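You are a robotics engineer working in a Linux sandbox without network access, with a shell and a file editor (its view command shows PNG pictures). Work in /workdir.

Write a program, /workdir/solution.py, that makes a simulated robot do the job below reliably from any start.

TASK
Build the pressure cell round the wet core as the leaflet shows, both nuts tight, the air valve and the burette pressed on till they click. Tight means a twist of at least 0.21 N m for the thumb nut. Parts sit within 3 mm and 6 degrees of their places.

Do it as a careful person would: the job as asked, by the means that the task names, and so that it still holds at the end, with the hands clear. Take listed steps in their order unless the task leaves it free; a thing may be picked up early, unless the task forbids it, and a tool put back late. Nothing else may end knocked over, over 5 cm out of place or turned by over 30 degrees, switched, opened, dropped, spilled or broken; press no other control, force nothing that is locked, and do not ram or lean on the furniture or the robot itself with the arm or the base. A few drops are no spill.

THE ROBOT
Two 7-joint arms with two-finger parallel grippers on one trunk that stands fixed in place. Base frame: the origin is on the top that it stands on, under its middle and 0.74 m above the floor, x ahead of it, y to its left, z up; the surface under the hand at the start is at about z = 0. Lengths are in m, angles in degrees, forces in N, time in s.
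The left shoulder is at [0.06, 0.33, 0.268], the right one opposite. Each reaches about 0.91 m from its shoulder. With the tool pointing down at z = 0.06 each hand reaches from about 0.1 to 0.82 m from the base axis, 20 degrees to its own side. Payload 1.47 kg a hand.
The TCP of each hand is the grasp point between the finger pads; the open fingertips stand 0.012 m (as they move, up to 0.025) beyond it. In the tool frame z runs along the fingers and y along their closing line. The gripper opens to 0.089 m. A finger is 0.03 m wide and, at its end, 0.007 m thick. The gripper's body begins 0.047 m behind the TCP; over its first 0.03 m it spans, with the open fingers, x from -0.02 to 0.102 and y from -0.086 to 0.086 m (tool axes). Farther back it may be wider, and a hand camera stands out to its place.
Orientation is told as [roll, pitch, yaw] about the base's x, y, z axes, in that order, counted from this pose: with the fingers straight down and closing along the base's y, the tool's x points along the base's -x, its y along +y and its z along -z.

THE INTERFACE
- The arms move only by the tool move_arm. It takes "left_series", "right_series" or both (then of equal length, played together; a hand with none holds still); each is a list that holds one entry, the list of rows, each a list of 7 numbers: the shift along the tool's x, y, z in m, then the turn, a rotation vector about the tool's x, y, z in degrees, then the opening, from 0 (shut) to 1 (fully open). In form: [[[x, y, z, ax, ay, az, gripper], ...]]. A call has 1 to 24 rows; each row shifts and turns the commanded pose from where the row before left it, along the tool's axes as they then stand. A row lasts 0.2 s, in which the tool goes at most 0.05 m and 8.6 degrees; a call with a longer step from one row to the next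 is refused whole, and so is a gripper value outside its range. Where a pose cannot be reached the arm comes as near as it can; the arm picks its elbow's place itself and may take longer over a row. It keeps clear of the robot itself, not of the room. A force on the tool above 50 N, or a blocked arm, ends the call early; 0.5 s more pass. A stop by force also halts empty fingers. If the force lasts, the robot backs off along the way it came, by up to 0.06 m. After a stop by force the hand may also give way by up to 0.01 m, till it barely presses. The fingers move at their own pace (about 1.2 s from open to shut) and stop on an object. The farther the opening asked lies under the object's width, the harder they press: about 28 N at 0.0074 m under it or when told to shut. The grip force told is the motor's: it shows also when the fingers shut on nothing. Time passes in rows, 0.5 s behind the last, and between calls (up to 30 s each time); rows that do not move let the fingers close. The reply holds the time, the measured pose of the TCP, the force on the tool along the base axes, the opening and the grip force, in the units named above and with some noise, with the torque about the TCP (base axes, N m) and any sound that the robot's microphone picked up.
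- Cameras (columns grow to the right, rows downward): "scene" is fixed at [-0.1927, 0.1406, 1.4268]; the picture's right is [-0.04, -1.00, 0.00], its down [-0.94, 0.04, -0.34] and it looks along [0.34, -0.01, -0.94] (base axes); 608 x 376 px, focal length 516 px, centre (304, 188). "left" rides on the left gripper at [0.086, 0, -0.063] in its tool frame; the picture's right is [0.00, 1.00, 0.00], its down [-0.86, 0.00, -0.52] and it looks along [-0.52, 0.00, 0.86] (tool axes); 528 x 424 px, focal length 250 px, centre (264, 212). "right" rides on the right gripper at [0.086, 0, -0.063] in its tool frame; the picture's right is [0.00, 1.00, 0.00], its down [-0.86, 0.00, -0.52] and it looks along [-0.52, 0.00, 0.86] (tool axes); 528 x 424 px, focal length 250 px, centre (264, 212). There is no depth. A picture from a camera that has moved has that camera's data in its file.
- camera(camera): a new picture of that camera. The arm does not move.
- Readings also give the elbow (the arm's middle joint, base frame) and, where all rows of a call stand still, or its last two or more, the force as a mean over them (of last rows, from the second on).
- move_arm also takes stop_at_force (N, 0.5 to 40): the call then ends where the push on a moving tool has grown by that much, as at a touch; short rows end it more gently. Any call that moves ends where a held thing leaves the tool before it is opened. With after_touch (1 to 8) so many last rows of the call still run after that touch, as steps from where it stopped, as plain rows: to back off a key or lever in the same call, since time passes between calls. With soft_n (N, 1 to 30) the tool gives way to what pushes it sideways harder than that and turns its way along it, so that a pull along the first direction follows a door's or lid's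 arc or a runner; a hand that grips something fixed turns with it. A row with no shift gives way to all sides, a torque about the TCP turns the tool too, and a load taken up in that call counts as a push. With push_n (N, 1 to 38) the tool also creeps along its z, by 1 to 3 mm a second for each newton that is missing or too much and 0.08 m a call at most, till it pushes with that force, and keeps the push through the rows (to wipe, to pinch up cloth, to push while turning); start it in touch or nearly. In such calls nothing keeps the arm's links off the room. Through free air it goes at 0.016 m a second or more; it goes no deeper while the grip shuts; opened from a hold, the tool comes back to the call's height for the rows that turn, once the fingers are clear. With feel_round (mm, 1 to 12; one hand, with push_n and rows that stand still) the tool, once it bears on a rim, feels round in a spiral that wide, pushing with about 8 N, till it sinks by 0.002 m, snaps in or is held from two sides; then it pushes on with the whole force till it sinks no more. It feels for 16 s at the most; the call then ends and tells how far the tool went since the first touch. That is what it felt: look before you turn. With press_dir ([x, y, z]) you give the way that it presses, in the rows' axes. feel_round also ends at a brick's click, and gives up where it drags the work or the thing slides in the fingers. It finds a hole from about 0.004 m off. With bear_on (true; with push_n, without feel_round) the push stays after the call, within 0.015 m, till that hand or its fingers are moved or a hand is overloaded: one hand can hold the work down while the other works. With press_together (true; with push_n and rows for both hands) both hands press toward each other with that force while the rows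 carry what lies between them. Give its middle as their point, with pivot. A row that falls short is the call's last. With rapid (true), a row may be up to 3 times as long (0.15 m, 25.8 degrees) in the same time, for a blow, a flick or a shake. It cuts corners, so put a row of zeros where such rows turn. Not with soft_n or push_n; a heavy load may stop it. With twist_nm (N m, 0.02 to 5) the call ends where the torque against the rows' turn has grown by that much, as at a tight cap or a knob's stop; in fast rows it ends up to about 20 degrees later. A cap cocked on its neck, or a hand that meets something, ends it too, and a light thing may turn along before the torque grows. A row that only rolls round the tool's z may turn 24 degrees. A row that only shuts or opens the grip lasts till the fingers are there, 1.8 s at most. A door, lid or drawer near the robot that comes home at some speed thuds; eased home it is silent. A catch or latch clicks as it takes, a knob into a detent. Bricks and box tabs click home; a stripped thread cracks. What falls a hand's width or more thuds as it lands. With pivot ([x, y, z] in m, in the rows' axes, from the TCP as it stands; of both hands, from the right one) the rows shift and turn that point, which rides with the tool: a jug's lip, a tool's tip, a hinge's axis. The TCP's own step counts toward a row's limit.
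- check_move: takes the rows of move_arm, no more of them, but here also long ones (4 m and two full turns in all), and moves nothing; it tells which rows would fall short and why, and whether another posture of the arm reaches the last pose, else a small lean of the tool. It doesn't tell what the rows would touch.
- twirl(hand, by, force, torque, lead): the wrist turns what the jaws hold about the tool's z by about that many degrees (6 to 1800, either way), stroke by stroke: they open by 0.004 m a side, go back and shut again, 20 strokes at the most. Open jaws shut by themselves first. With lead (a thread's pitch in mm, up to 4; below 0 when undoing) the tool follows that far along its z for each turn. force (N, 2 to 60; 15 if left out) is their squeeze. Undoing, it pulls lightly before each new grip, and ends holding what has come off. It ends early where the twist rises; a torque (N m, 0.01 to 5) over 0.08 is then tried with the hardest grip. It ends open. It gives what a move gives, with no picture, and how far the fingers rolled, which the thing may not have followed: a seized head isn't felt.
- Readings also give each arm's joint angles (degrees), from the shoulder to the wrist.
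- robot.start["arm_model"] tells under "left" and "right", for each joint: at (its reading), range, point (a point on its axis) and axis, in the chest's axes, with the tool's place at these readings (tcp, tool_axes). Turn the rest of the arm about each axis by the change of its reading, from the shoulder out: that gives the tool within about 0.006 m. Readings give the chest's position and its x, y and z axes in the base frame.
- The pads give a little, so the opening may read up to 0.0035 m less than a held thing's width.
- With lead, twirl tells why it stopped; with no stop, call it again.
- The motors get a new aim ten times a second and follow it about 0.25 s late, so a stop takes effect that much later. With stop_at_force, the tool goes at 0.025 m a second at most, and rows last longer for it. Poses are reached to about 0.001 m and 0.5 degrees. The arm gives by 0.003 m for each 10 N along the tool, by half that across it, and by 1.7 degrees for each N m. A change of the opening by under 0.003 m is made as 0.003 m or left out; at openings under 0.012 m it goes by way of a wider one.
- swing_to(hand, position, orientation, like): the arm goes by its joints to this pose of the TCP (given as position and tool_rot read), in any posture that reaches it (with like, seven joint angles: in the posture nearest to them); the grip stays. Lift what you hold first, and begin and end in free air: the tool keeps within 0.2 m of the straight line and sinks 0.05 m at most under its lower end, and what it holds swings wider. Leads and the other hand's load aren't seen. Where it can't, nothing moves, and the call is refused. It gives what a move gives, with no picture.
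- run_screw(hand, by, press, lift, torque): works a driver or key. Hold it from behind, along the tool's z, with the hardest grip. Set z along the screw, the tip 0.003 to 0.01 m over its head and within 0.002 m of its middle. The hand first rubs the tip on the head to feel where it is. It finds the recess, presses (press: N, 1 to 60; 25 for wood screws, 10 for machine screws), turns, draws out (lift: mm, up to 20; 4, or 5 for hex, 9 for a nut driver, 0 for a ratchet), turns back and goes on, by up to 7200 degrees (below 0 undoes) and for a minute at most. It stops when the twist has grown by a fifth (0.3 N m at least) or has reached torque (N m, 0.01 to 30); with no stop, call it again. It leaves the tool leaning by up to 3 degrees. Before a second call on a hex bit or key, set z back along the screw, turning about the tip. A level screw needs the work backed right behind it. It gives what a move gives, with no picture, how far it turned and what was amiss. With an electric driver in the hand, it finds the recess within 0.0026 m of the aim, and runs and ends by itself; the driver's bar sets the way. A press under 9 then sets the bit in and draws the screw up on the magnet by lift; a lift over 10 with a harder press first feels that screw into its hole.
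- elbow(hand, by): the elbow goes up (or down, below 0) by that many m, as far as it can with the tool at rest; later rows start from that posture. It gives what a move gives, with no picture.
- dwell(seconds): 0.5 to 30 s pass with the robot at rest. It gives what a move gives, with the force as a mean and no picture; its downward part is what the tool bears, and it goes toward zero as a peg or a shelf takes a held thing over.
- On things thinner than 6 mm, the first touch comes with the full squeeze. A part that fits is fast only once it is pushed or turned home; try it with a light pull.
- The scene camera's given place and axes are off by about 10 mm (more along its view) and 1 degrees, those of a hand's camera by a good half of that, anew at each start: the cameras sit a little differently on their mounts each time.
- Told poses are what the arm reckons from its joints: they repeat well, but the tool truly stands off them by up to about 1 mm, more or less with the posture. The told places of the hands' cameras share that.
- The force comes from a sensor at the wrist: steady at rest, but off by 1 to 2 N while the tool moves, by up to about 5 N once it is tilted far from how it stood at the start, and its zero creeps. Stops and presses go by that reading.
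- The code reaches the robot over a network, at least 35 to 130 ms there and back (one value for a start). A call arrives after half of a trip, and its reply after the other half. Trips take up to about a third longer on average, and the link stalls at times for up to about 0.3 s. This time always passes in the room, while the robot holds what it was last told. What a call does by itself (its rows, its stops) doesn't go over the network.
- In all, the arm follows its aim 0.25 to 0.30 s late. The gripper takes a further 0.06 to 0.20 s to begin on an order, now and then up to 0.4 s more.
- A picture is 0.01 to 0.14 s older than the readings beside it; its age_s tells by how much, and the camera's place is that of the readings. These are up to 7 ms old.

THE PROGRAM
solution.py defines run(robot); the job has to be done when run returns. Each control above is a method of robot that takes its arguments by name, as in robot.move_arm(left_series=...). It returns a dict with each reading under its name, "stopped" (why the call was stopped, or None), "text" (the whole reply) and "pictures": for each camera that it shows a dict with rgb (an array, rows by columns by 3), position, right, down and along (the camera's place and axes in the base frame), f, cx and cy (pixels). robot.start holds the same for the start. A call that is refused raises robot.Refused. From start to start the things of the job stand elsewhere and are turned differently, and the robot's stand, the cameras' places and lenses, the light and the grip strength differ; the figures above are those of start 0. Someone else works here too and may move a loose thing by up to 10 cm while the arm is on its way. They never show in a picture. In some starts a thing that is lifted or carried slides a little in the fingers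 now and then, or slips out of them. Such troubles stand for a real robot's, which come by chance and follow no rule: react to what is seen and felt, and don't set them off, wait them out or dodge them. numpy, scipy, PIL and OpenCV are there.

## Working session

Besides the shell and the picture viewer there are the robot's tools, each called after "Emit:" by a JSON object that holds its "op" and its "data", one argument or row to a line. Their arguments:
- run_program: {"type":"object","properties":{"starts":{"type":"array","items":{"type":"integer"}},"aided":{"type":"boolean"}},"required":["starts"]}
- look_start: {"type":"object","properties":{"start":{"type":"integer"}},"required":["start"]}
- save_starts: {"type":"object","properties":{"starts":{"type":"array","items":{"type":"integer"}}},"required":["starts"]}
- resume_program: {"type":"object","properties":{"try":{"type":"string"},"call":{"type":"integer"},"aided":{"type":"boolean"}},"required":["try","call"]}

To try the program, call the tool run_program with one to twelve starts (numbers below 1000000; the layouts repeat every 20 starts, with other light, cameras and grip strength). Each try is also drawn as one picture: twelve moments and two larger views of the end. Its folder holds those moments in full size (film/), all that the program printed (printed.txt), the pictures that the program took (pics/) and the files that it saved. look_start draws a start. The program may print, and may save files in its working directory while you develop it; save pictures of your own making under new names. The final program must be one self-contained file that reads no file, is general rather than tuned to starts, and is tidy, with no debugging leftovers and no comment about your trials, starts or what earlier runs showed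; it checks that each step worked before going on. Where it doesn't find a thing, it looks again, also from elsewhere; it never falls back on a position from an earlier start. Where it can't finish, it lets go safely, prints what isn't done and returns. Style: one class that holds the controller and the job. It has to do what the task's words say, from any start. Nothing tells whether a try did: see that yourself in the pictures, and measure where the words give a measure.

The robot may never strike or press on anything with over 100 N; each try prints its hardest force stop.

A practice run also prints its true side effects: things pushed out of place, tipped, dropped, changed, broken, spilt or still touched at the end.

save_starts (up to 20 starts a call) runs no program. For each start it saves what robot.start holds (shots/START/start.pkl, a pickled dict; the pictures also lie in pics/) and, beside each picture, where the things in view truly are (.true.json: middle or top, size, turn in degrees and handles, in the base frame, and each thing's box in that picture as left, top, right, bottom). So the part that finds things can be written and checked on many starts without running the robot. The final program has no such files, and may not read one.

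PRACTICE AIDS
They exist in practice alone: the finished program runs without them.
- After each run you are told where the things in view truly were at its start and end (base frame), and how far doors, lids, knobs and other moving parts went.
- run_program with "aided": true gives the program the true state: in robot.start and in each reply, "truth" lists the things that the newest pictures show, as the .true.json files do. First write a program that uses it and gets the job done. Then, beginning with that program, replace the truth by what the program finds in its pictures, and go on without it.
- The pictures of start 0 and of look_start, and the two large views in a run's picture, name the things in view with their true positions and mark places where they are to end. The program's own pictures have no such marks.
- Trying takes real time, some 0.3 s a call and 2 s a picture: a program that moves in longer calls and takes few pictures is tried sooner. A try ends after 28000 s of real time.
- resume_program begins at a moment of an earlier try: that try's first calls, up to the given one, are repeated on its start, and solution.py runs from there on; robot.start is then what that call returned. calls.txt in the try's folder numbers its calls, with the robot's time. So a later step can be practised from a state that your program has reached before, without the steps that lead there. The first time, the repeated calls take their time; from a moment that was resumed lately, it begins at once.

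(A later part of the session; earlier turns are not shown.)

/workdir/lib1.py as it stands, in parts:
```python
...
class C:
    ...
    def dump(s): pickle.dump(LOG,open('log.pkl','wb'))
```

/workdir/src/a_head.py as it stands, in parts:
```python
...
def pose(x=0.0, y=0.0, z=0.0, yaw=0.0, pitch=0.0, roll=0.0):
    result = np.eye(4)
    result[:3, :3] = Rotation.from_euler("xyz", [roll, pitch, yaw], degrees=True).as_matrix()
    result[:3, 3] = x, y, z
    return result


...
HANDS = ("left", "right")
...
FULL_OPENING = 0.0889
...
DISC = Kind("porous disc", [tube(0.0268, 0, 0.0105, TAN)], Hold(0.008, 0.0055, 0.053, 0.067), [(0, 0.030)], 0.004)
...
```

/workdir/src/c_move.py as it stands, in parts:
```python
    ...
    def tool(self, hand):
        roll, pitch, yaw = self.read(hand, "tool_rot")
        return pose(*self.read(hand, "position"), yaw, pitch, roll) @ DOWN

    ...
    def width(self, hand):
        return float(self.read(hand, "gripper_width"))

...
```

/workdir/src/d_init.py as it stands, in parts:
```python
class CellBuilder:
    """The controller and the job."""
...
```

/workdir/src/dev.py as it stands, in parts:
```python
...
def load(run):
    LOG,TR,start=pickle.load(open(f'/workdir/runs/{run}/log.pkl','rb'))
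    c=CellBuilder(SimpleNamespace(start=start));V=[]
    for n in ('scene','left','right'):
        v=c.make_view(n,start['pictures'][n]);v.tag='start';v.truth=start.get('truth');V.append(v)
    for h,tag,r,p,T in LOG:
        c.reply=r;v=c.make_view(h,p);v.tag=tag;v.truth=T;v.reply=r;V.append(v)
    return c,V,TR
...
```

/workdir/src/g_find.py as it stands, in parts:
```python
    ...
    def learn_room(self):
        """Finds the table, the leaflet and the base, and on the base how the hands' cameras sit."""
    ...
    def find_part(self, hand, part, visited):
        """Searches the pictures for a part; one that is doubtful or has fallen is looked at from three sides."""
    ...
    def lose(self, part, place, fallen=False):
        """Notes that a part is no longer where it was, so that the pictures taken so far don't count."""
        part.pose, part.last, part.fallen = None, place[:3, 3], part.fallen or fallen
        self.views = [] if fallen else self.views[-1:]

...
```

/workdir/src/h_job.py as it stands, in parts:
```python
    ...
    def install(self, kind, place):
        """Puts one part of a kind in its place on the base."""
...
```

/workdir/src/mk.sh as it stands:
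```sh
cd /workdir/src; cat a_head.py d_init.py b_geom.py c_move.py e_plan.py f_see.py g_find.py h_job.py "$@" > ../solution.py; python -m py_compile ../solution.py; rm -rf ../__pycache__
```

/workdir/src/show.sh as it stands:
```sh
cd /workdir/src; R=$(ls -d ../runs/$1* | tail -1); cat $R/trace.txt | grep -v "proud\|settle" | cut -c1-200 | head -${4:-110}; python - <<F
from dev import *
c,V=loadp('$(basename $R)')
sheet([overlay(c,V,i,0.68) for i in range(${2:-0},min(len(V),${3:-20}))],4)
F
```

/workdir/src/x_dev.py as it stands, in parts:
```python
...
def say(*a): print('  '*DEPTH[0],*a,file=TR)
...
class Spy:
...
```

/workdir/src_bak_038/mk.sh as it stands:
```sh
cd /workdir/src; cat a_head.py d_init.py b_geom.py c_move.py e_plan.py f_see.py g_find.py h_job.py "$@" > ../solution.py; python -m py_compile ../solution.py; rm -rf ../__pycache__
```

```bash
cat /workdir/runs/047*/fault.txt; sh /workdir/src/show.sh 047 7 31 200 | sed -n '/deliver (right,wet/,$p'
```

```text
   > deliver (right,wet core,P[0.2149 0.1201 0.041 ]/0) t=310 #202 w=147
     > insert (right,wet core,P[0.2149 0.1201 0.041 ]/0) t=314 #204 w=157
       load view4 shift [-0.36  0.13 -0.74] turn [-0.  -0.2  0. ]
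       load view5 shift [0.11 0.09 0.  ] turn [0. 0. 0.]
       base fit [ 0.06 -0.55  0.84] 0.04 share 0.90
       #211 move_arm {'stop_at_force': 4} [0.2155, 0.1205, 0.0881] [0.0, 0.0, -89.8] w 0.0531 F [0.2, 0.0, -2.8] M [0.01, 0.0, -0.01] {'stopped': 'stopped in row 10 (right hand): the force on '}
     < insert P[0.2149 0.1196 0.0418]/0
     > release (right,P[0.2149 0.1196 0.0418]/0) t=322 #211 w=175
     > inspect (right,wet core,P[0.2149 0.1196 0.0418]/0) t=325 #213 w=179
       match 0.79
       measure (wet core,(view6)) P[0.2157 0.1215 0.0418]/0 0.993
 > install (seal collar,P[0.     0.     0.0825]/0) t=325 #214 w=180
   > find_parts (left,(seal collar)) t=325 #214 w=180
   plan (seal collar,P[0.2149 0.1201 0.0825]/0,0) = (left,S(w0.004,low0.0055,45,55,0.011),[  41   10    0  122   60   70 -127])
   > pick (left,seal collar,S(w0.004,low0.0055,45,55,0.011),[  41   10    0  122   60   70 -127]) t=325 #214 w=181
     > approach (left,seal collar,S(w0.004,low0.0055,45,55,0.011),[  41   10    0  122   60   70 -127]) t=325 #214 w=181
       measure (seal collar,(view7)) P[ 0.2564 -0.094   0.013 ]/0 0.8308
       measure (seal collar,(view7,view8)) P[ 0.257  -0.0941  0.013 ]/0 0.9296
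       #222 move_arm {'stop_at_force': 8} [0.2843, -0.1067, 0.032] [-0.2, 55.1, 44.7] w 0.0198 F [0.2, -0.5, 0.1] M [0.03, 0.01, -0.11] {}
       measure (seal collar,(view8,view9)) P[ 0.2571 -0.0941  0.013 ]/0 0.7418
       #224 move_arm {'stop_at_force': 8} [0.2844, -0.1066, 0.032] [-0.2, 55.1, 44.7] w 0.0198 F [0.1, -0.7, 0.0] M [0.03, 0.01, -0.11] {}
     < approach True
     measure (seal collar,(view10)) P[ 0.257  -0.0941  0.013 ]/0 0.5331
   < pick True
   > deliver (left,seal collar,P[0.2149 0.1201 0.0825]/0) t=343 #227 w=212
     load view11 shift [-0.14  0.24 -2.86] turn [-0.   1.2  0. ]
     #233 move_arm {'stop_at_force': 4} [0.3615, 0.3011, 0.0378] [0.4, -36.2, 74.5] w 0.0029 F [-0.1, -0.8, 1.1] M [0.12, 0.08, 0.06] {'stopped': 'stopped in row 10 (left hand): the force on t'}
     > release (left,P[0.3383 0.3257 0.03  ]/90) t=352 #233 w=235
   > find_parts (left,(seal collar)) t=356 #236 w=242
   plan (seal collar,P[0.2149 0.1201 0.0825]/0,0) = (left,S(w0.075,low0.045,90,0,0),[  6 -41   0 150   0  71  -9])
   > pick (left,seal collar,S(w0.075,low0.045,90,0,0),[  6 -41   0 150   0  71  -9]) t=356 #236 w=242
     > approach (left,seal collar,S(w0.075,low0.045,90,0,0),[  6 -41   0 150   0  71  -9]) t=356 #236 w=242
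       measure (seal collar,(view12)) P[0.3372 0.3266 0.03  ]/90 0.8599
       measure (seal collar,(view12,view13)) P[0.3375 0.3267 0.03  ]/90 0.8479
       #243 move_arm {'stop_at_force': 8} [0.331, 0.3023, 0.0623] [0.1, 0.2, 165.6] w 0.089 F [0.3, -0.7, -0.1] M [0.11, 0.03, -0.01] {}
       measure (seal collar,(view13,view14)) P[0.3375 0.3268 0.03  ]/90 0.8438
       #245 move_arm {'stop_at_force': 8} [0.3308, 0.3023, 0.0622] [0.1, 0.2, 165.6] w 0.089 F [0.2, -0.7, 0.1] M [0.11, 0.03, 0.0] {}
     < approach True
     lose (seal collar,P[0.3375 0.3268 0.03  ]/90) = None
   < pick False
   > find_parts (left,(seal collar)) t=372 #248 w=266
     search ['seal collar'] 0 (0,None) 
     search ['seal collar'] 0 (0,None) askew
     search ['seal collar'] 1 (0.3549,P[0.3305 0.2975 0.013 ]/0) 
     search ['seal collar'] 1 (0.4165,P[0.3306 0.2977 0.0015]/5) askew
     search ['seal collar'] 2 (0.5027,P[0.3287 0.2974 0.    ]/0) 
     search ['seal collar'] 2 (0.5058,P[ 0.3287  0.2973 -0.0002]/1) askew
     search ['seal collar'] 3 (0.5159,P[0.3291 0.2974 0.    ]/0) 
     search ['seal collar'] 3 (0.5008,P[ 0.3292  0.2975 -0.0004]/1) askew
   plan (seal collar,P[0.2149 0.1201 0.0825]/0,0) = (right,S(330,0,0),[ 67  41   0  62   0  77 -83])
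   > pick (right,seal collar,S(330,0,0),[ 67  41   0  62   0  77 -83]) t=386 #254 w=293
     > approach (right,seal collar,S(330,0,0),[ 67  41   0  62   0  77 -83]) t=386 #254 w=293
       measure (seal collar,(view18)) P[0.3292 0.2984 0.    ]/0 0.8841
       measure (seal collar,(view18,view19)) P[0.3297 0.2981 0.    ]/0 0.8804
       #262 move_arm {'stop_at_force': 8} [0.318, 0.2783, 0.0341] [0.0, 0.1, -30.1] w 0.0275 F [0.4, 0.1, -0.1] M [-0.02, 0.05, 0.0] {}
       measure (seal collar,(view19,view20)) P[0.3301 0.2978 0.    ]/0 0.8679
       #264 move_arm {'stop_at_force': 8} [0.3181, 0.2771, 0.0342] [0.0, 0.1, -30.1] w 0.0275 F [0.4, 0.1, -0.1] M [-0.03, 0.05, -0.01] {}
     < approach True
     measure (seal collar,(view21)) P[0.33   0.2971 0.    ]/0 0.6236
   < pick True
   > deliver (right,seal collar,P[0.2149 0.1201 0.0825]/0) t=407 #267 w=328
     > insert (right,seal collar,P[0.2149 0.1201 0.0825]/0) t=410 #270 w=337
       load view22 shift [-0.37 -0.17 -0.4 ] turn [-0.   0.2 -0. ]
       load view23 shift [-0.01  0.01 -0.  ] turn [-0. -0. -0.]
       base fit [-0.06  0.06  1.07] -0.19 share 0.82
       #277 move_arm {'stop_at_force': 4} [0.1921, 0.1148, 0.1235] [0.3, 0.0, -75.3] w 0.0131 F [0.8, -0.1, -0.4] M [-0.02, 0.05, -0.02] {'stopped': 'stopped in row 7 (right hand): the force on t'}
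       #282 move_arm {'stop_at_force': 4} [0.1929, 0.1154, 0.117] [0.3, 0.0, -75.3] w 0.0131 F [0.2, 0.0, 0.6] M [-0.03, 0.02, -0.02] {'stopped': 'stopped in row 11 (right hand): the force on '}
     < insert P[0.2148 0.1202 0.0836]/0
     > release (right,P[0.2148 0.1202 0.0836]/0) t=425 #282 w=368
     > inspect (right,seal collar,P[0.2148 0.1202 0.0836]/0) t=427 #284 w=371
       match 0.83
       measure (seal collar,(view24)) P[0.215  0.1214 0.0836]/0 0.8121
```

Emit:
{"op": "save_starts", "data": {
  "starts": [260]
}}

```text
shots/260: start.pkl, pics/000_scene.true.json, pics/000_right.true.json, pics/000_left.true.json
```

```bash
cd /workdir/src; tail -2 ../runs/040_start260/calls.txt; cat > x_exp.py <<'E'
import faulthandler;faulthandler.enable(open('fault.txt','w'))
def run(robot):
    robot=Spy(robot);now=robot.start;robot.start=pickle.load(open('/workdir/shots/260/start.pkl','rb'));c=CellBuilder(robot)
    sv=c.survey
    def survey(p):
        if c.reply is robot.start:
            c.reply=now
            for h in HANDS: c.arms[h].aim=c.tool(h);c.arms[h].opening=min(c.width(h),FULL_OPENING)
        sv(p)
    c.survey=survey
    try:
        c.learn_room();c.views=c.views[2:]
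        p=[p for p in c.parts if p.kind is DISC][0]
        for q in c.parts:
            if q is not p: c.find_part('left',q,[])
        c.lose(p,pose(0.25,0.2),True)
        c.install(DISC,pose(0,0,0.03))
    except BaseException: say(traceback.format_exc())
    pickle.dump(PICS,open('pics.pkl','wb'))
E
sh mk.sh x_dev.py x_exp.py
```

```text
115 212.4 s move_arm
116 214.3 s swing_to
```

Emit:
{"op": "resume_program", "data": {
  "try": "040_start260",
  "call": 121
}}

```text
refused: call: 1 to 116 in that try
```

```bash
cat /workdir/runs/048*/fault.txt; sh /workdir/src/show.sh 048 17 37 200
```

```text
cat: '/workdir/runs/048*/fault.txt': No such file or directory
ls: cannot access '../runs/048*': No such file or directory
cat: /trace.txt: No such file or directory
basename: missing operand
Try 'basename --help' for more information.
Traceback (most recent call last):
  File "<stdin>", line 2, in <module>
  File "/workdir/src/dev.py", line 41, in loadp
    P=pickle.load(open(d+'/pics.pkl','rb'));s=int(d.split('start')[-1])%20
                  ~~~~^^^^^^^^^^^^^^^^^^^^
FileNotFoundError: [Errno 2] No such file or directory: '/workdir/runs//pics.pkl'
```

View /workdir/v/m.png

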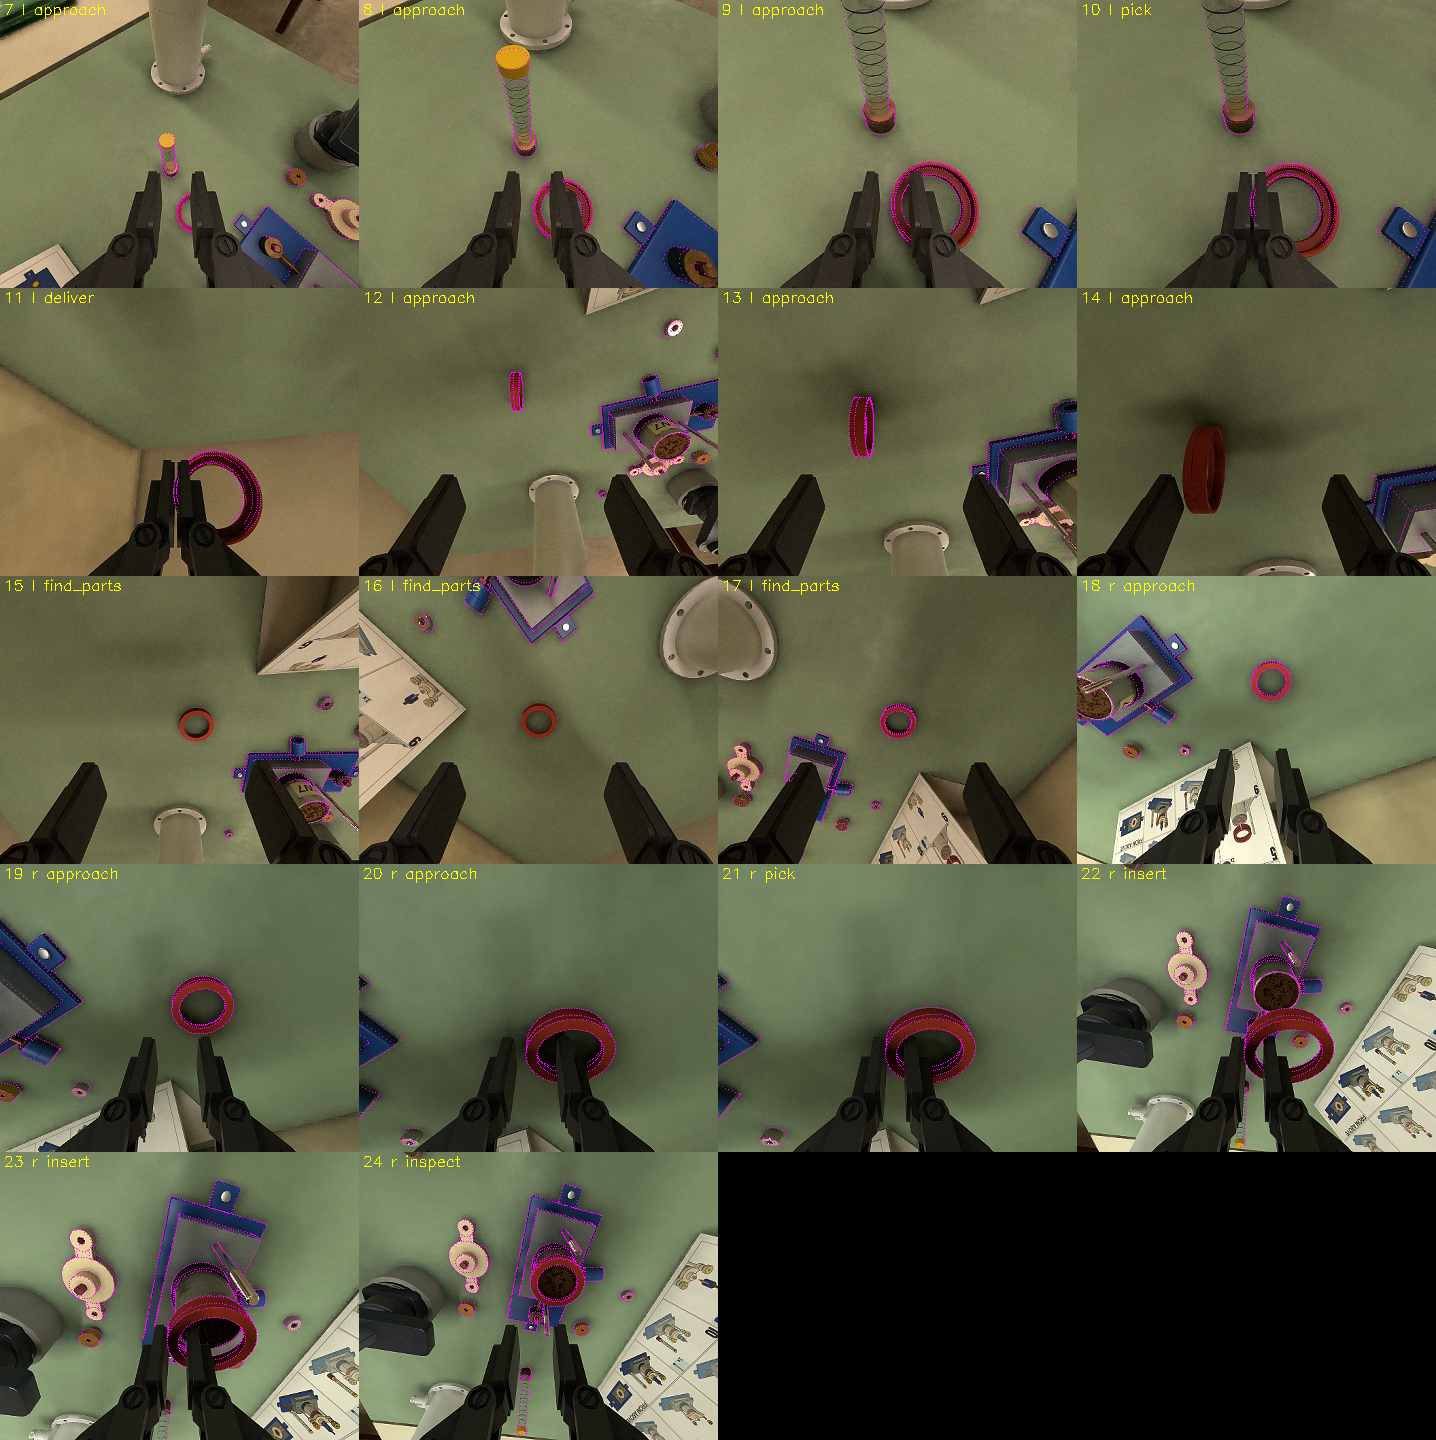

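Emit:
{"op": "resume_program", "data": {
  "try": "040_start260",
  "call": 116
}}

```text
start 260: the program ran to its end; ended at 270 s after 38 calls; force stops 0; side effects: none; picture: runs/049_start260/film.png
truly, at the start (base frame, m): porous disc middle [0.224, 0.134, 0.006], turned 146.0 degrees; seal sleeve middle [0.362, 0.457, 0.008], turned -158.0 degrees; wet core middle [0.564, 0.235, 0.025], turned -22.0 degrees; seal collar middle [0.727, 0.204, 0.007], turned 145.0 degrees; cell head middle [0.469, 0.087, 0.018], turned 92.0 degrees; spacer middle [0.159, -0.078, 0.005], turned 176.0 degrees; spacer middle [0.109, 0.219, 0.005], turned -148.0 degrees; air valve middle [0.285, 0.247, 0.011], turned -129.0 degrees; burette middle [0.319, -0.134, 0.064], turned 134.0 degrees; thumb nut middle [0.202, 0.023, 0.008], turned -122.0 degrees; thumb nut middle [0.243, -0.042, 0.008], turned -68.0 degrees; leaflet middle [0.532, -0.123, 0.133], turned -130.0 degrees
truly, at the end (base frame, m): porous disc middle [0.168, 0.317, 0.027], turned 113.0 degrees; seal sleeve middle [0.362, 0.457, 0.008], turned -158.0 degrees; wet core middle [0.564, 0.235, 0.025], turned -22.0 degrees; seal collar middle [0.727, 0.204, 0.007], turned 145.0 degrees; cell head middle [0.469, 0.087, 0.018], turned 92.0 degrees; spacer middle [0.159, -0.078, 0.005], turned 176.0 degrees; spacer middle [0.109, 0.219, 0.005], turned -148.0 degrees; air valve middle [0.285, 0.247, 0.011], turned -129.0 degrees; burette middle [0.319, -0.134, 0.064], turned 134.0 degrees; thumb nut middle [0.202, 0.023, 0.008], turned -122.0 degrees; thumb nut middle [0.243, -0.042, 0.008], turned -68.0 degrees; leaflet middle [0.532, -0.123, 0.133], turned -130.0 degrees
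```

```bash
sed -n 40,116p /workdir/runs/040_start260/calls.txt | awk '{printf "%s:%s:%s ", $1,$2,$4}'; cat /workdir/runs/040_start260/printed.txt; cat /workdir/runs/048*/fault.txt; sh /workdir/src/show.sh 048 17 37 200
```

```text
40:82.5:swing_to 41:84.5:move_arm 42:84.5:camera 43:84.8:check_move 44:86.6:move_arm 45:86.7:camera 46:90.0:move_arm 47:90.1:camera 48:91.1:move_arm 49:92.9:move_arm 50:92.9:camera 51:94.6:move_arm 52:97.0:swing_to 53:98.8:move_arm 54:100.0:move_arm 55:102.0:swing_to 56:102.1:camera 57:106.1:swing_to 58:106.2:camera 59:108.8:swing_to 60:108.9:camera 61:112.7:swing_to 62:112.7:camera 63:114.9:swing_to 64:114.9:camera 65:117.5:swing_to 66:117.5:camera 67:122.7:swing_to 68:124.2:swing_to 69:126.2:swing_to 70:130.5:swing_to 71:133.3:swing_to 72:134.5:move_arm 73:134.6:camera 74:135.6:move_arm 75:138.3:swing_to 76:140.3:swing_to 77:140.4:camera 78:143.5:swing_to 79:144.7:swing_to 80:144.8:camera 81:148.6:swing_to 82:150.2:swing_to 83:150.3:camera 84:155.6:swing_to 85:156.4:move_arm 86:156.4:camera 87:157.5:move_arm 88:160.1:swing_to 89:160.1:camera 90:163.1:swing_to 91:163.2:camera 92:166.9:swing_to 93:168.4:swing_to 94:168.5:camera 95:173.4:swing_to 96:176.5:swing_to 97:176.6:camera 98:192.9:swing_to 99:194.7:swing_to 100:195.5:move_arm 101:195.5:camera 102:195.8:check_move 103:196.6:move_arm 104:198.7:swing_to 105:198.8:camera 106:201.2:swing_to 107:201.3:camera 108:204.4:swing_to 109:206.1:swing_to 110:206.1:camera 111:210.5:swing_to 112:211.3:move_arm 113:211.3:camera 114:211.6:check_move 115:212.4:move_arm 116:214.3:swing_to Stopped: the porous disc could not be brought into its place. Not done: fit the porous disc, fit the seal sleeve, fit the wet core, fit the seal collar, fit the cell head, fit the spacer, fit the spacer, fit the thumb nut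, fit the thumb nut, tighten the thumb nuts, fit the air valve, fit the burette.cat: '/workdir/runs/048*/fault.txt': No such file or directory
ls: cannot access '../runs/048*': No such file or directory
cat: /trace.txt: No such file or directory
basename: missing operand
Try 'basename --help' for more information.
Traceback (most recent call last):
  File "<stdin>", line 2, in <module>
  File "/workdir/src/dev.py", line 41, in loadp
    P=pickle.load(open(d+'/pics.pkl','rb'));s=int(d.split('start')[-1])%20
                  ~~~~^^^^^^^^^^^^^^^^^^^^
FileNotFoundError: [Errno 2] No such file or directory: '/workdir/runs//pics.pkl'
```

View /workdir/v/m.png

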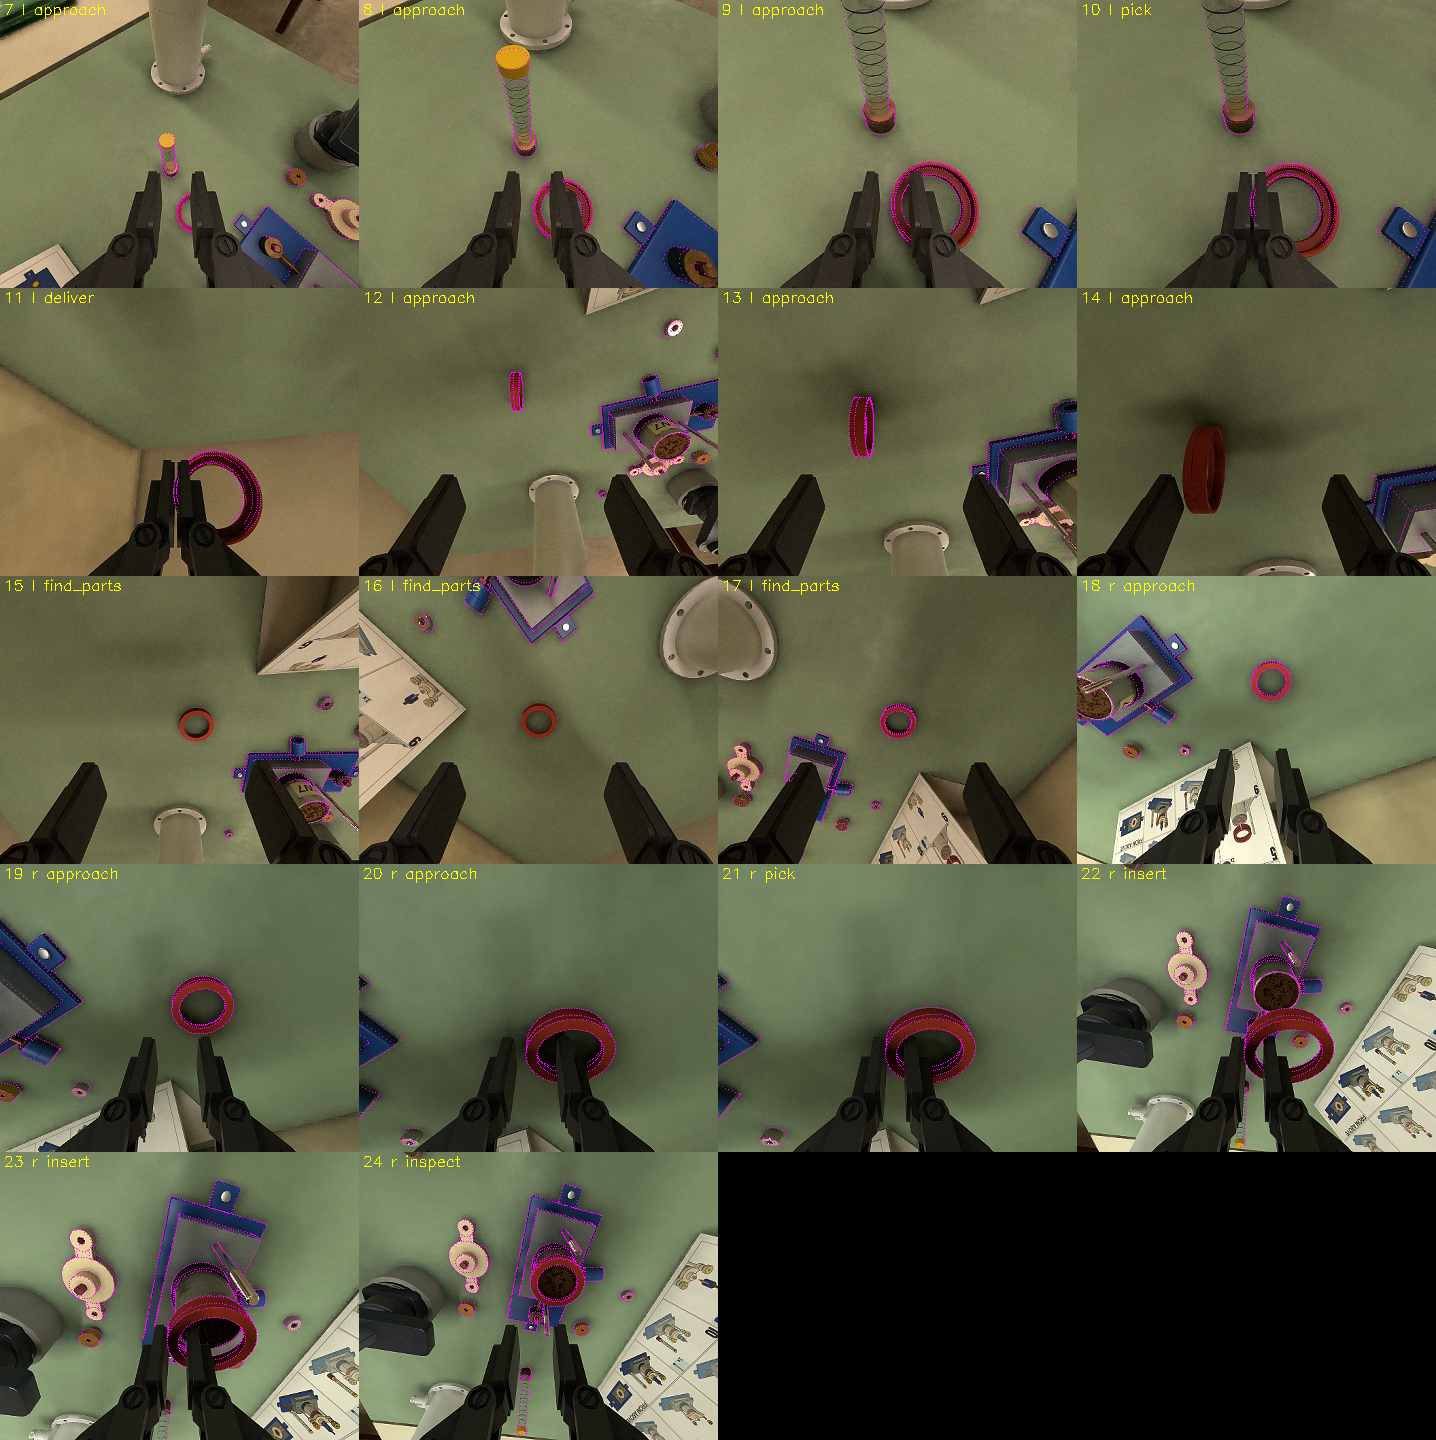

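```bash
cat /workdir/runs/049*/trace.txt | cut -c1-200 | tail -40
```

```text
 > learn_room () t=212 #0 w=292
   search [] 7 (0.4169,P[ 0.4633 -0.0587  0.    ]/62) 
   search [] 7 (0.4747,P[0.413  0.1825 0.    ]/0) 
   base fit [ 0.86 -2.08  0.  ] 0.43 share 0.86
   base fit [ 0.01 -0.21  0.  ] -0.37 share 0.91
   base fit [ 0.12  0.13 -0.  ] -0.01 share 0.89
   base fit [ 0.07 -0.09  0.  ] -0.24 share 0.89
 search ['cell head'] 17 (0.6564,P[0.4695 0.086  0.    ]/0) 
 search ['wet core'] 17 (0.6059,P[0.5658 0.235  0.    ]/0) 
 search ['seal collar'] 17 (0.5037,P[0.7295 0.2028 0.    ]/0) 
 search ['seal sleeve'] 17 (0.52,P[0.3619 0.4587 0.    ]/0) 
 search ['air valve'] 17 (0.5799,P[0.2992 0.2646 0.011 ]/90) 
 search ['burette'] 17 (0.4586,P[ 0.3193 -0.1345  0.    ]/0) 
 search ['thumb nut'] 17 (0.6897,P[ 0.2429 -0.042   0.    ]/0) 
 search ['thumb nut'] 17 (0.6404,P[0.2015 0.0227 0.    ]/0) 
 search ['spacer'] 17 (0.6959,P[0.1075 0.2208 0.    ]/0) 
 search ['spacer'] 17 (0.597,P[ 0.1584 -0.0779  0.    ]/0) 
 lose (porous disc,P[0.25 0.2  0.  ]/0,True) = None
 > install (porous disc,P[0.   0.   0.03]/0) t=270 #38 w=410
   Traceback (most recent call last):
  File "solution.py", line 1521, in run
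    c.install(DISC,pose(0,0,0.03))
    ~~~~~~~~~^^^^^^^^^^^^^^^^^^^^^
  File "solution.py", line 1459, in g
    save(s,'state%d.pkl'%s.robot.n)
    ~~~~^^^^^^^^^^^^^^^^^^^^^^^^^^^
  File "solution.py", line 1451, in save
    def save(s,f): pickle.dump({x:y for x,y in vars(s).items() if x not in('robot','parts','views','overview')}|{'parts':[dict(vars(p),kind=p.kind.name,shape=None,hold=None) for p in s.parts]},open(f,
                   ~~~~~~~~~~~^^^^^^^^^^^^^^^^^^^^^^^^^^^^^^^^^^^^^^^^^^^^^^^^^^^^^^^^^^^^^^^^^^^^^^^^^^^^^^^^^^^^^^^^^^^^^^^^^^^^^^^^^^^^^^^^^^^^^^^^^^^^^^^^^^^^^^^^^^^^^^^^^^^^^^^^^^^^^^^^^^^^^^^^^^
AttributeError: Can't get local object 'run.<locals>.survey'
```

```bash
cd /workdir/src; sed -i 's/c.learn_room();c.views/c.learn_room();del c.survey;c.views/' x_exp.py; sh mk.sh x_dev.py x_exp.py
```

```text
(no output)
```

Emit:
{"op": "resume_program", "data": {
  "try": "040_start260",
  "call": 116
}}

```text
start 260: the program ran to its end; ended at 408 s after 129 calls; force stops 0; side effects: none; picture: runs/050_start260/film.png
truly, at the start (base frame, m): porous disc middle [0.224, 0.134, 0.006], turned 146.0 degrees; seal sleeve middle [0.362, 0.457, 0.008], turned -158.0 degrees; wet core middle [0.564, 0.235, 0.025], turned -22.0 degrees; seal collar middle [0.727, 0.204, 0.007], turned 145.0 degrees; cell head middle [0.469, 0.087, 0.018], turned 92.0 degrees; spacer middle [0.159, -0.078, 0.005], turned 176.0 degrees; spacer middle [0.109, 0.219, 0.005], turned -148.0 degrees; air valve middle [0.285, 0.247, 0.011], turned -129.0 degrees; burette middle [0.319, -0.134, 0.064], turned 134.0 degrees; thumb nut middle [0.202, 0.023, 0.008], turned -122.0 degrees; thumb nut middle [0.243, -0.042, 0.008], turned -68.0 degrees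; leaflet middle [0.532, -0.123, 0.133], turned -130.0 degrees
truly, at the end (base frame, m): porous disc middle [0.413, 0.18, 0.036], turned 116.0 degrees; wet core middle [0.564, 0.235, 0.025], turned -22.0 degrees; seal collar middle [0.727, 0.204, 0.007], turned 145.0 degrees; cell head middle [0.469, 0.087, 0.018], turned 92.0 degrees; spacer middle [0.159, -0.078, 0.005], turned 176.0 degrees; spacer middle [0.109, 0.219, 0.005], turned -148.0 degrees; air valve middle [0.285, 0.247, 0.011], turned -129.0 degrees; burette middle [0.319, -0.134, 0.064], turned 134.0 degrees; thumb nut middle [0.202, 0.023, 0.008], turned -122.0 degrees; thumb nut middle [0.243, -0.042, 0.008], turned -68.0 degrees; leaflet middle [0.532, -0.123, 0.133], turned -130.0 degrees
```

```bash
sh /workdir/src/show.sh 050 17 37 200 | tail -n +18
```

```text
 lose (porous disc,P[0.25 0.2  0.  ]/0,True) = None
 > install (porous disc,P[0.   0.   0.03]/0) t=268 #38 w=122
   > find_parts (left,(porous disc)) t=268 #38 w=122
     search ['porous disc'] 0 (0,None) 
     search ['porous disc'] 0 (0,None) askew
     search ['porous disc'] 1 (0.5285,P[0.1644 0.317  0.0268]/90) 
     search ['porous disc'] 1 (0.5152,P[0.1567 0.3366 0.0067]/67) askew
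     search ['porous disc'] 2 (0.582,P[0.1642 0.316  0.0268]/90) 
     search ['porous disc'] 2 (0.452,P[0.1633 0.3287 0.0136]/69) askew
     search ['porous disc'] 3 (0.5703,P[0.1637 0.316  0.0268]/90) 
     search ['porous disc'] 3 (0.5725,P[0.1632 0.3165 0.026 ]/89) askew
   plan (porous disc,P[0.4141 0.1803 0.03  ]/0,0) = (left,S(w0.075,low0.045,90,-30,0),[ 36 -48   0 153 -15 100 -31])
   > pick (left,porous disc,S(w0.075,low0.045,90,-30,0),[ 36 -48   0 153 -15 100 -31]) t=295 #46 w=165
     > approach (left,porous disc,S(w0.075,low0.045,90,-30,0),[ 36 -48   0 153 -15 100 -31]) t=295 #46 w=165
       measure (porous disc,(view20)) P[0.1635 0.3147 0.0268]/90 0.9318
       measure (porous disc,(view20,view21)) P[0.1636 0.3148 0.0268]/90 0.9098
       #54 move_arm {'stop_at_force': 8} [0.2067, 0.3078, 0.0673] [-0.2, -30.0, 113.4] w 0.0888 F [-1.2, -0.3, -3.1] M [0.26, -0.07, -0.07] {}
       measure (porous disc,(view21,view22)) P[0.1637 0.315  0.0268]/90 0.8239
       #56 move_arm {'stop_at_force': 8} [0.2069, 0.308, 0.0671] [-0.2, -29.9, 113.4] w 0.0888 F [-1.6, -0.4, -3.1] M [0.29, -0.11, -0.09] {}
     < approach True
     lose (porous disc,P[0.1637 0.315  0.0268]/90) = None
   < pick False
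   > find_parts (left,(porous disc)) t=315 #59 w=194
     search ['porous disc'] 0 (0,None) 
     search ['porous disc'] 0 (0,None) askew
     search ['porous disc'] 1 (0.5535,P[0.1717 0.3285 0.0268]/90) 
     search ['porous disc'] 1 (0.4786,P[0.1707 0.3333 0.0182]/35) askew
     search ['porous disc'] 2 (0.631,P[0.1715 0.3287 0.0268]/90) 
     search ['porous disc'] 2 (0.6271,P[0.171  0.3288 0.0264]/89) askew
     search ['porous disc'] 3 (0.6361,P[0.1711 0.3287 0.0268]/90) 
     search ['porous disc'] 3 (0.622,P[0.1803 0.3328 0.0257]/89) askew
   plan (porous disc,P[0.4141 0.1803 0.03  ]/0,0) = (left,S(w0.075,low0.045,90,-30,0),[ 33 -49   0 154 -17  99 -35])
   > pick (left,porous disc,S(w0.075,low0.045,90,-30,0),[ 33 -49   0 154 -17  99 -35]) t=324 #66 w=213
     > approach (left,porous disc,S(w0.075,low0.045,90,-30,0),[ 33 -49   0 154 -17  99 -35]) t=324 #66 w=213
       measure (porous disc,(view26)) P[0.1704 0.3283 0.0268]/90 0.9205
       measure (porous disc,(view26,view27)) P[0.1708 0.328  0.0268]/90 0.7895
       #74 move_arm {'stop_at_force': 8} [0.2134, 0.3203, 0.0671] [-0.1, -30.0, 111.7] w 0.0888 F [-1.7, -0.3, -3.4] M [0.28, -0.12, -0.1] {}
       measure (porous disc,(view27,view28)) P[0.1713 0.3278 0.0268]/90 0.8199
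       #76 move_arm {'stop_at_force': 8} [0.2143, 0.32, 0.0671] [-0.1, -30.0, 111.7] w 0.0888 F [-1.8, -0.3, -3.3] M [0.28, -0.13, -0.09] {}
     < approach True
     lose (porous disc,P[0.1713 0.3278 0.0268]/90) = None
   < pick False
   > find_parts (left,(porous disc)) t=343 #79 w=239
     search ['porous disc'] 0 (0,None) 
     search ['porous disc'] 0 (0,None) askew
     search ['porous disc'] 1 (0.6288,P[0.2001 0.3459 0.    ]/0) 
     search ['porous disc'] 1 (0.5059,P[0.1968 0.3471 0.0083]/46) askew
     search ['porous disc'] 2 (0.6748,P[0.2002 0.3463 0.    ]/0) 
     search ['porous disc'] 2 (0.6518,P[0.1986 0.3482 0.0024]/39) askew
     search ['porous disc'] 3 (0.6984,P[0.2001 0.3458 0.    ]/0) 
     search ['porous disc'] 3 (0.7137,P[0.2003 0.3458 0.0005]/1) askew
   plan (porous disc,P[0.4141 0.1803 0.03  ]/0,0) = (left,S(w0.053,low0.002,195,-30,0),[-10 -39   0 155   2  94   4])
   > pick (left,porous disc,S(w0.053,low0.002,195,-30,0),[-10 -39   0 155   2  94   4]) t=354 #86 w=262
     > approach (left,porous disc,S(w0.053,low0.002,195,-30,0),[-10 -39   0 155   2  94   4]) t=354 #86 w=262
       measure (porous disc,(view32)) P[0.2012 0.3453 0.    ]/0 0.9104
       measure (porous disc,(view32,view33)) P[0.2013 0.3456 0.    ]/0 0.7962
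       #93 move_arm {'stop_at_force': 8} [0.2004, 0.3456, 0.0287] [0.0, -30.1, -165.0] w 0.0677 F [-1.0, -0.3, -0.8] M [0.03, -0.06, 0.03] {}
       measure (porous disc,(view33,view34)) P[0.201  0.3459 0.    ]/0 0.6098
       #95 move_arm {'stop_at_force': 8} [0.2005, 0.3457, 0.0288] [0.0, -30.1, -165.0] w 0.0677 F [-1.1, -0.3, -0.8] M [0.03, -0.08, 0.03] {}
     < approach True
     measure (porous disc,(view35)) P[0.201  0.3458 0.    ]/0 0.5287
   < pick True
   > deliver (left,porous disc,P[0.4141 0.1803 0.03  ]/0) t=371 #98 w=286
     load view36 shift [-0.29 -0.09 -0.39] turn [ 0.   0.4 -0. ]
     #103 move_arm {'stop_at_force': 4} [0.3641, 0.316, 0.029] [-0.1, -30.4, -135.1] w 0.0531 F [-0.4, 0.1, 1.1] M [0.05, -0.11, 0.07] {'stopped': 'stopped in row 9 (left hand): the force on th'}
     > release (left,P[0.364 0.316 0.   ]/0) t=379 #103 w=301
   > find_parts (left,(porous disc)) t=381 #105 w=304
   plan (porous disc,P[0.4141 0.1803 0.03  ]/0,0) = (left,S(225,0,0),[  3 -32   0 151   0  61  48])
   > pick (left,porous disc,S(225,0,0),[  3 -32   0 151   0  61  48]) t=381 #105 w=305
     > approach (left,porous disc,S(225,0,0),[  3 -32   0 151   0  61  48]) t=381 #105 w=305
       measure (porous disc,(view37)) P[0.3637 0.3161 0.    ]/0 0.9375
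       measure (porous disc,(view37,view38)) P[0.3639 0.3162 0.    ]/0 0.938
       #112 move_arm {'stop_at_force': 8} [0.364, 0.3162, 0.0282] [0.1, 0.1, -134.9] w 0.0667 F [-0.4, 0.4, -0.4] M [-0.05, -0.06, 0.03] {}
       measure (porous disc,(view38,view39)) P[0.364  0.3162 0.    ]/0 0.75
       #114 move_arm {'stop_at_force': 8} [0.364, 0.3162, 0.0284] [0.1, 0.1, -134.9] w 0.0667 F [-0.5, 0.5, -0.4] M [-0.06, -0.06, 0.02] {}
     < approach True
     measure (porous disc,(view40)) P[0.3638 0.3163 0.    ]/0 0.7153
   < pick True
   > deliver (left,porous disc,P[0.4141 0.1803 0.03  ]/0) t=395 #117 w=327
     > insert (left,porous disc,P[0.4141 0.1803 0.03  ]/0) t=397 #119 w=330
       load view41 shift [-0.02 -0.01  0.  ] turn [-0. -0.  0.]
       load view42 shift [0.17 0.04 0.  ] turn [-0.  0.  0.]
       base fit [-0.66 -0.47  0.58] -0.02 share 0.89
       #126 move_arm {'stop_at_force': 4} [0.4135, 0.1795, 0.0587] [0.1, 0.1, -134.9] w 0.0531 F [-0.4, 0.4, -0.4] M [-0.04, -0.08, 0.04] {'stopped': 'stopped in row 7 (left hand): the force on th'}
     < insert P[0.4134 0.1799 0.0306]/0
     > release (left,P[0.4134 0.1799 0.0306]/0) t=405 #126 w=346
     > inspect (left,porous disc,P[0.4134 0.1799 0.0306]/0) t=408 #128 w=350
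       match 0.79
       measure (porous disc,(view43)) P[0.4133 0.18   0.0306]/0 0.9828
```

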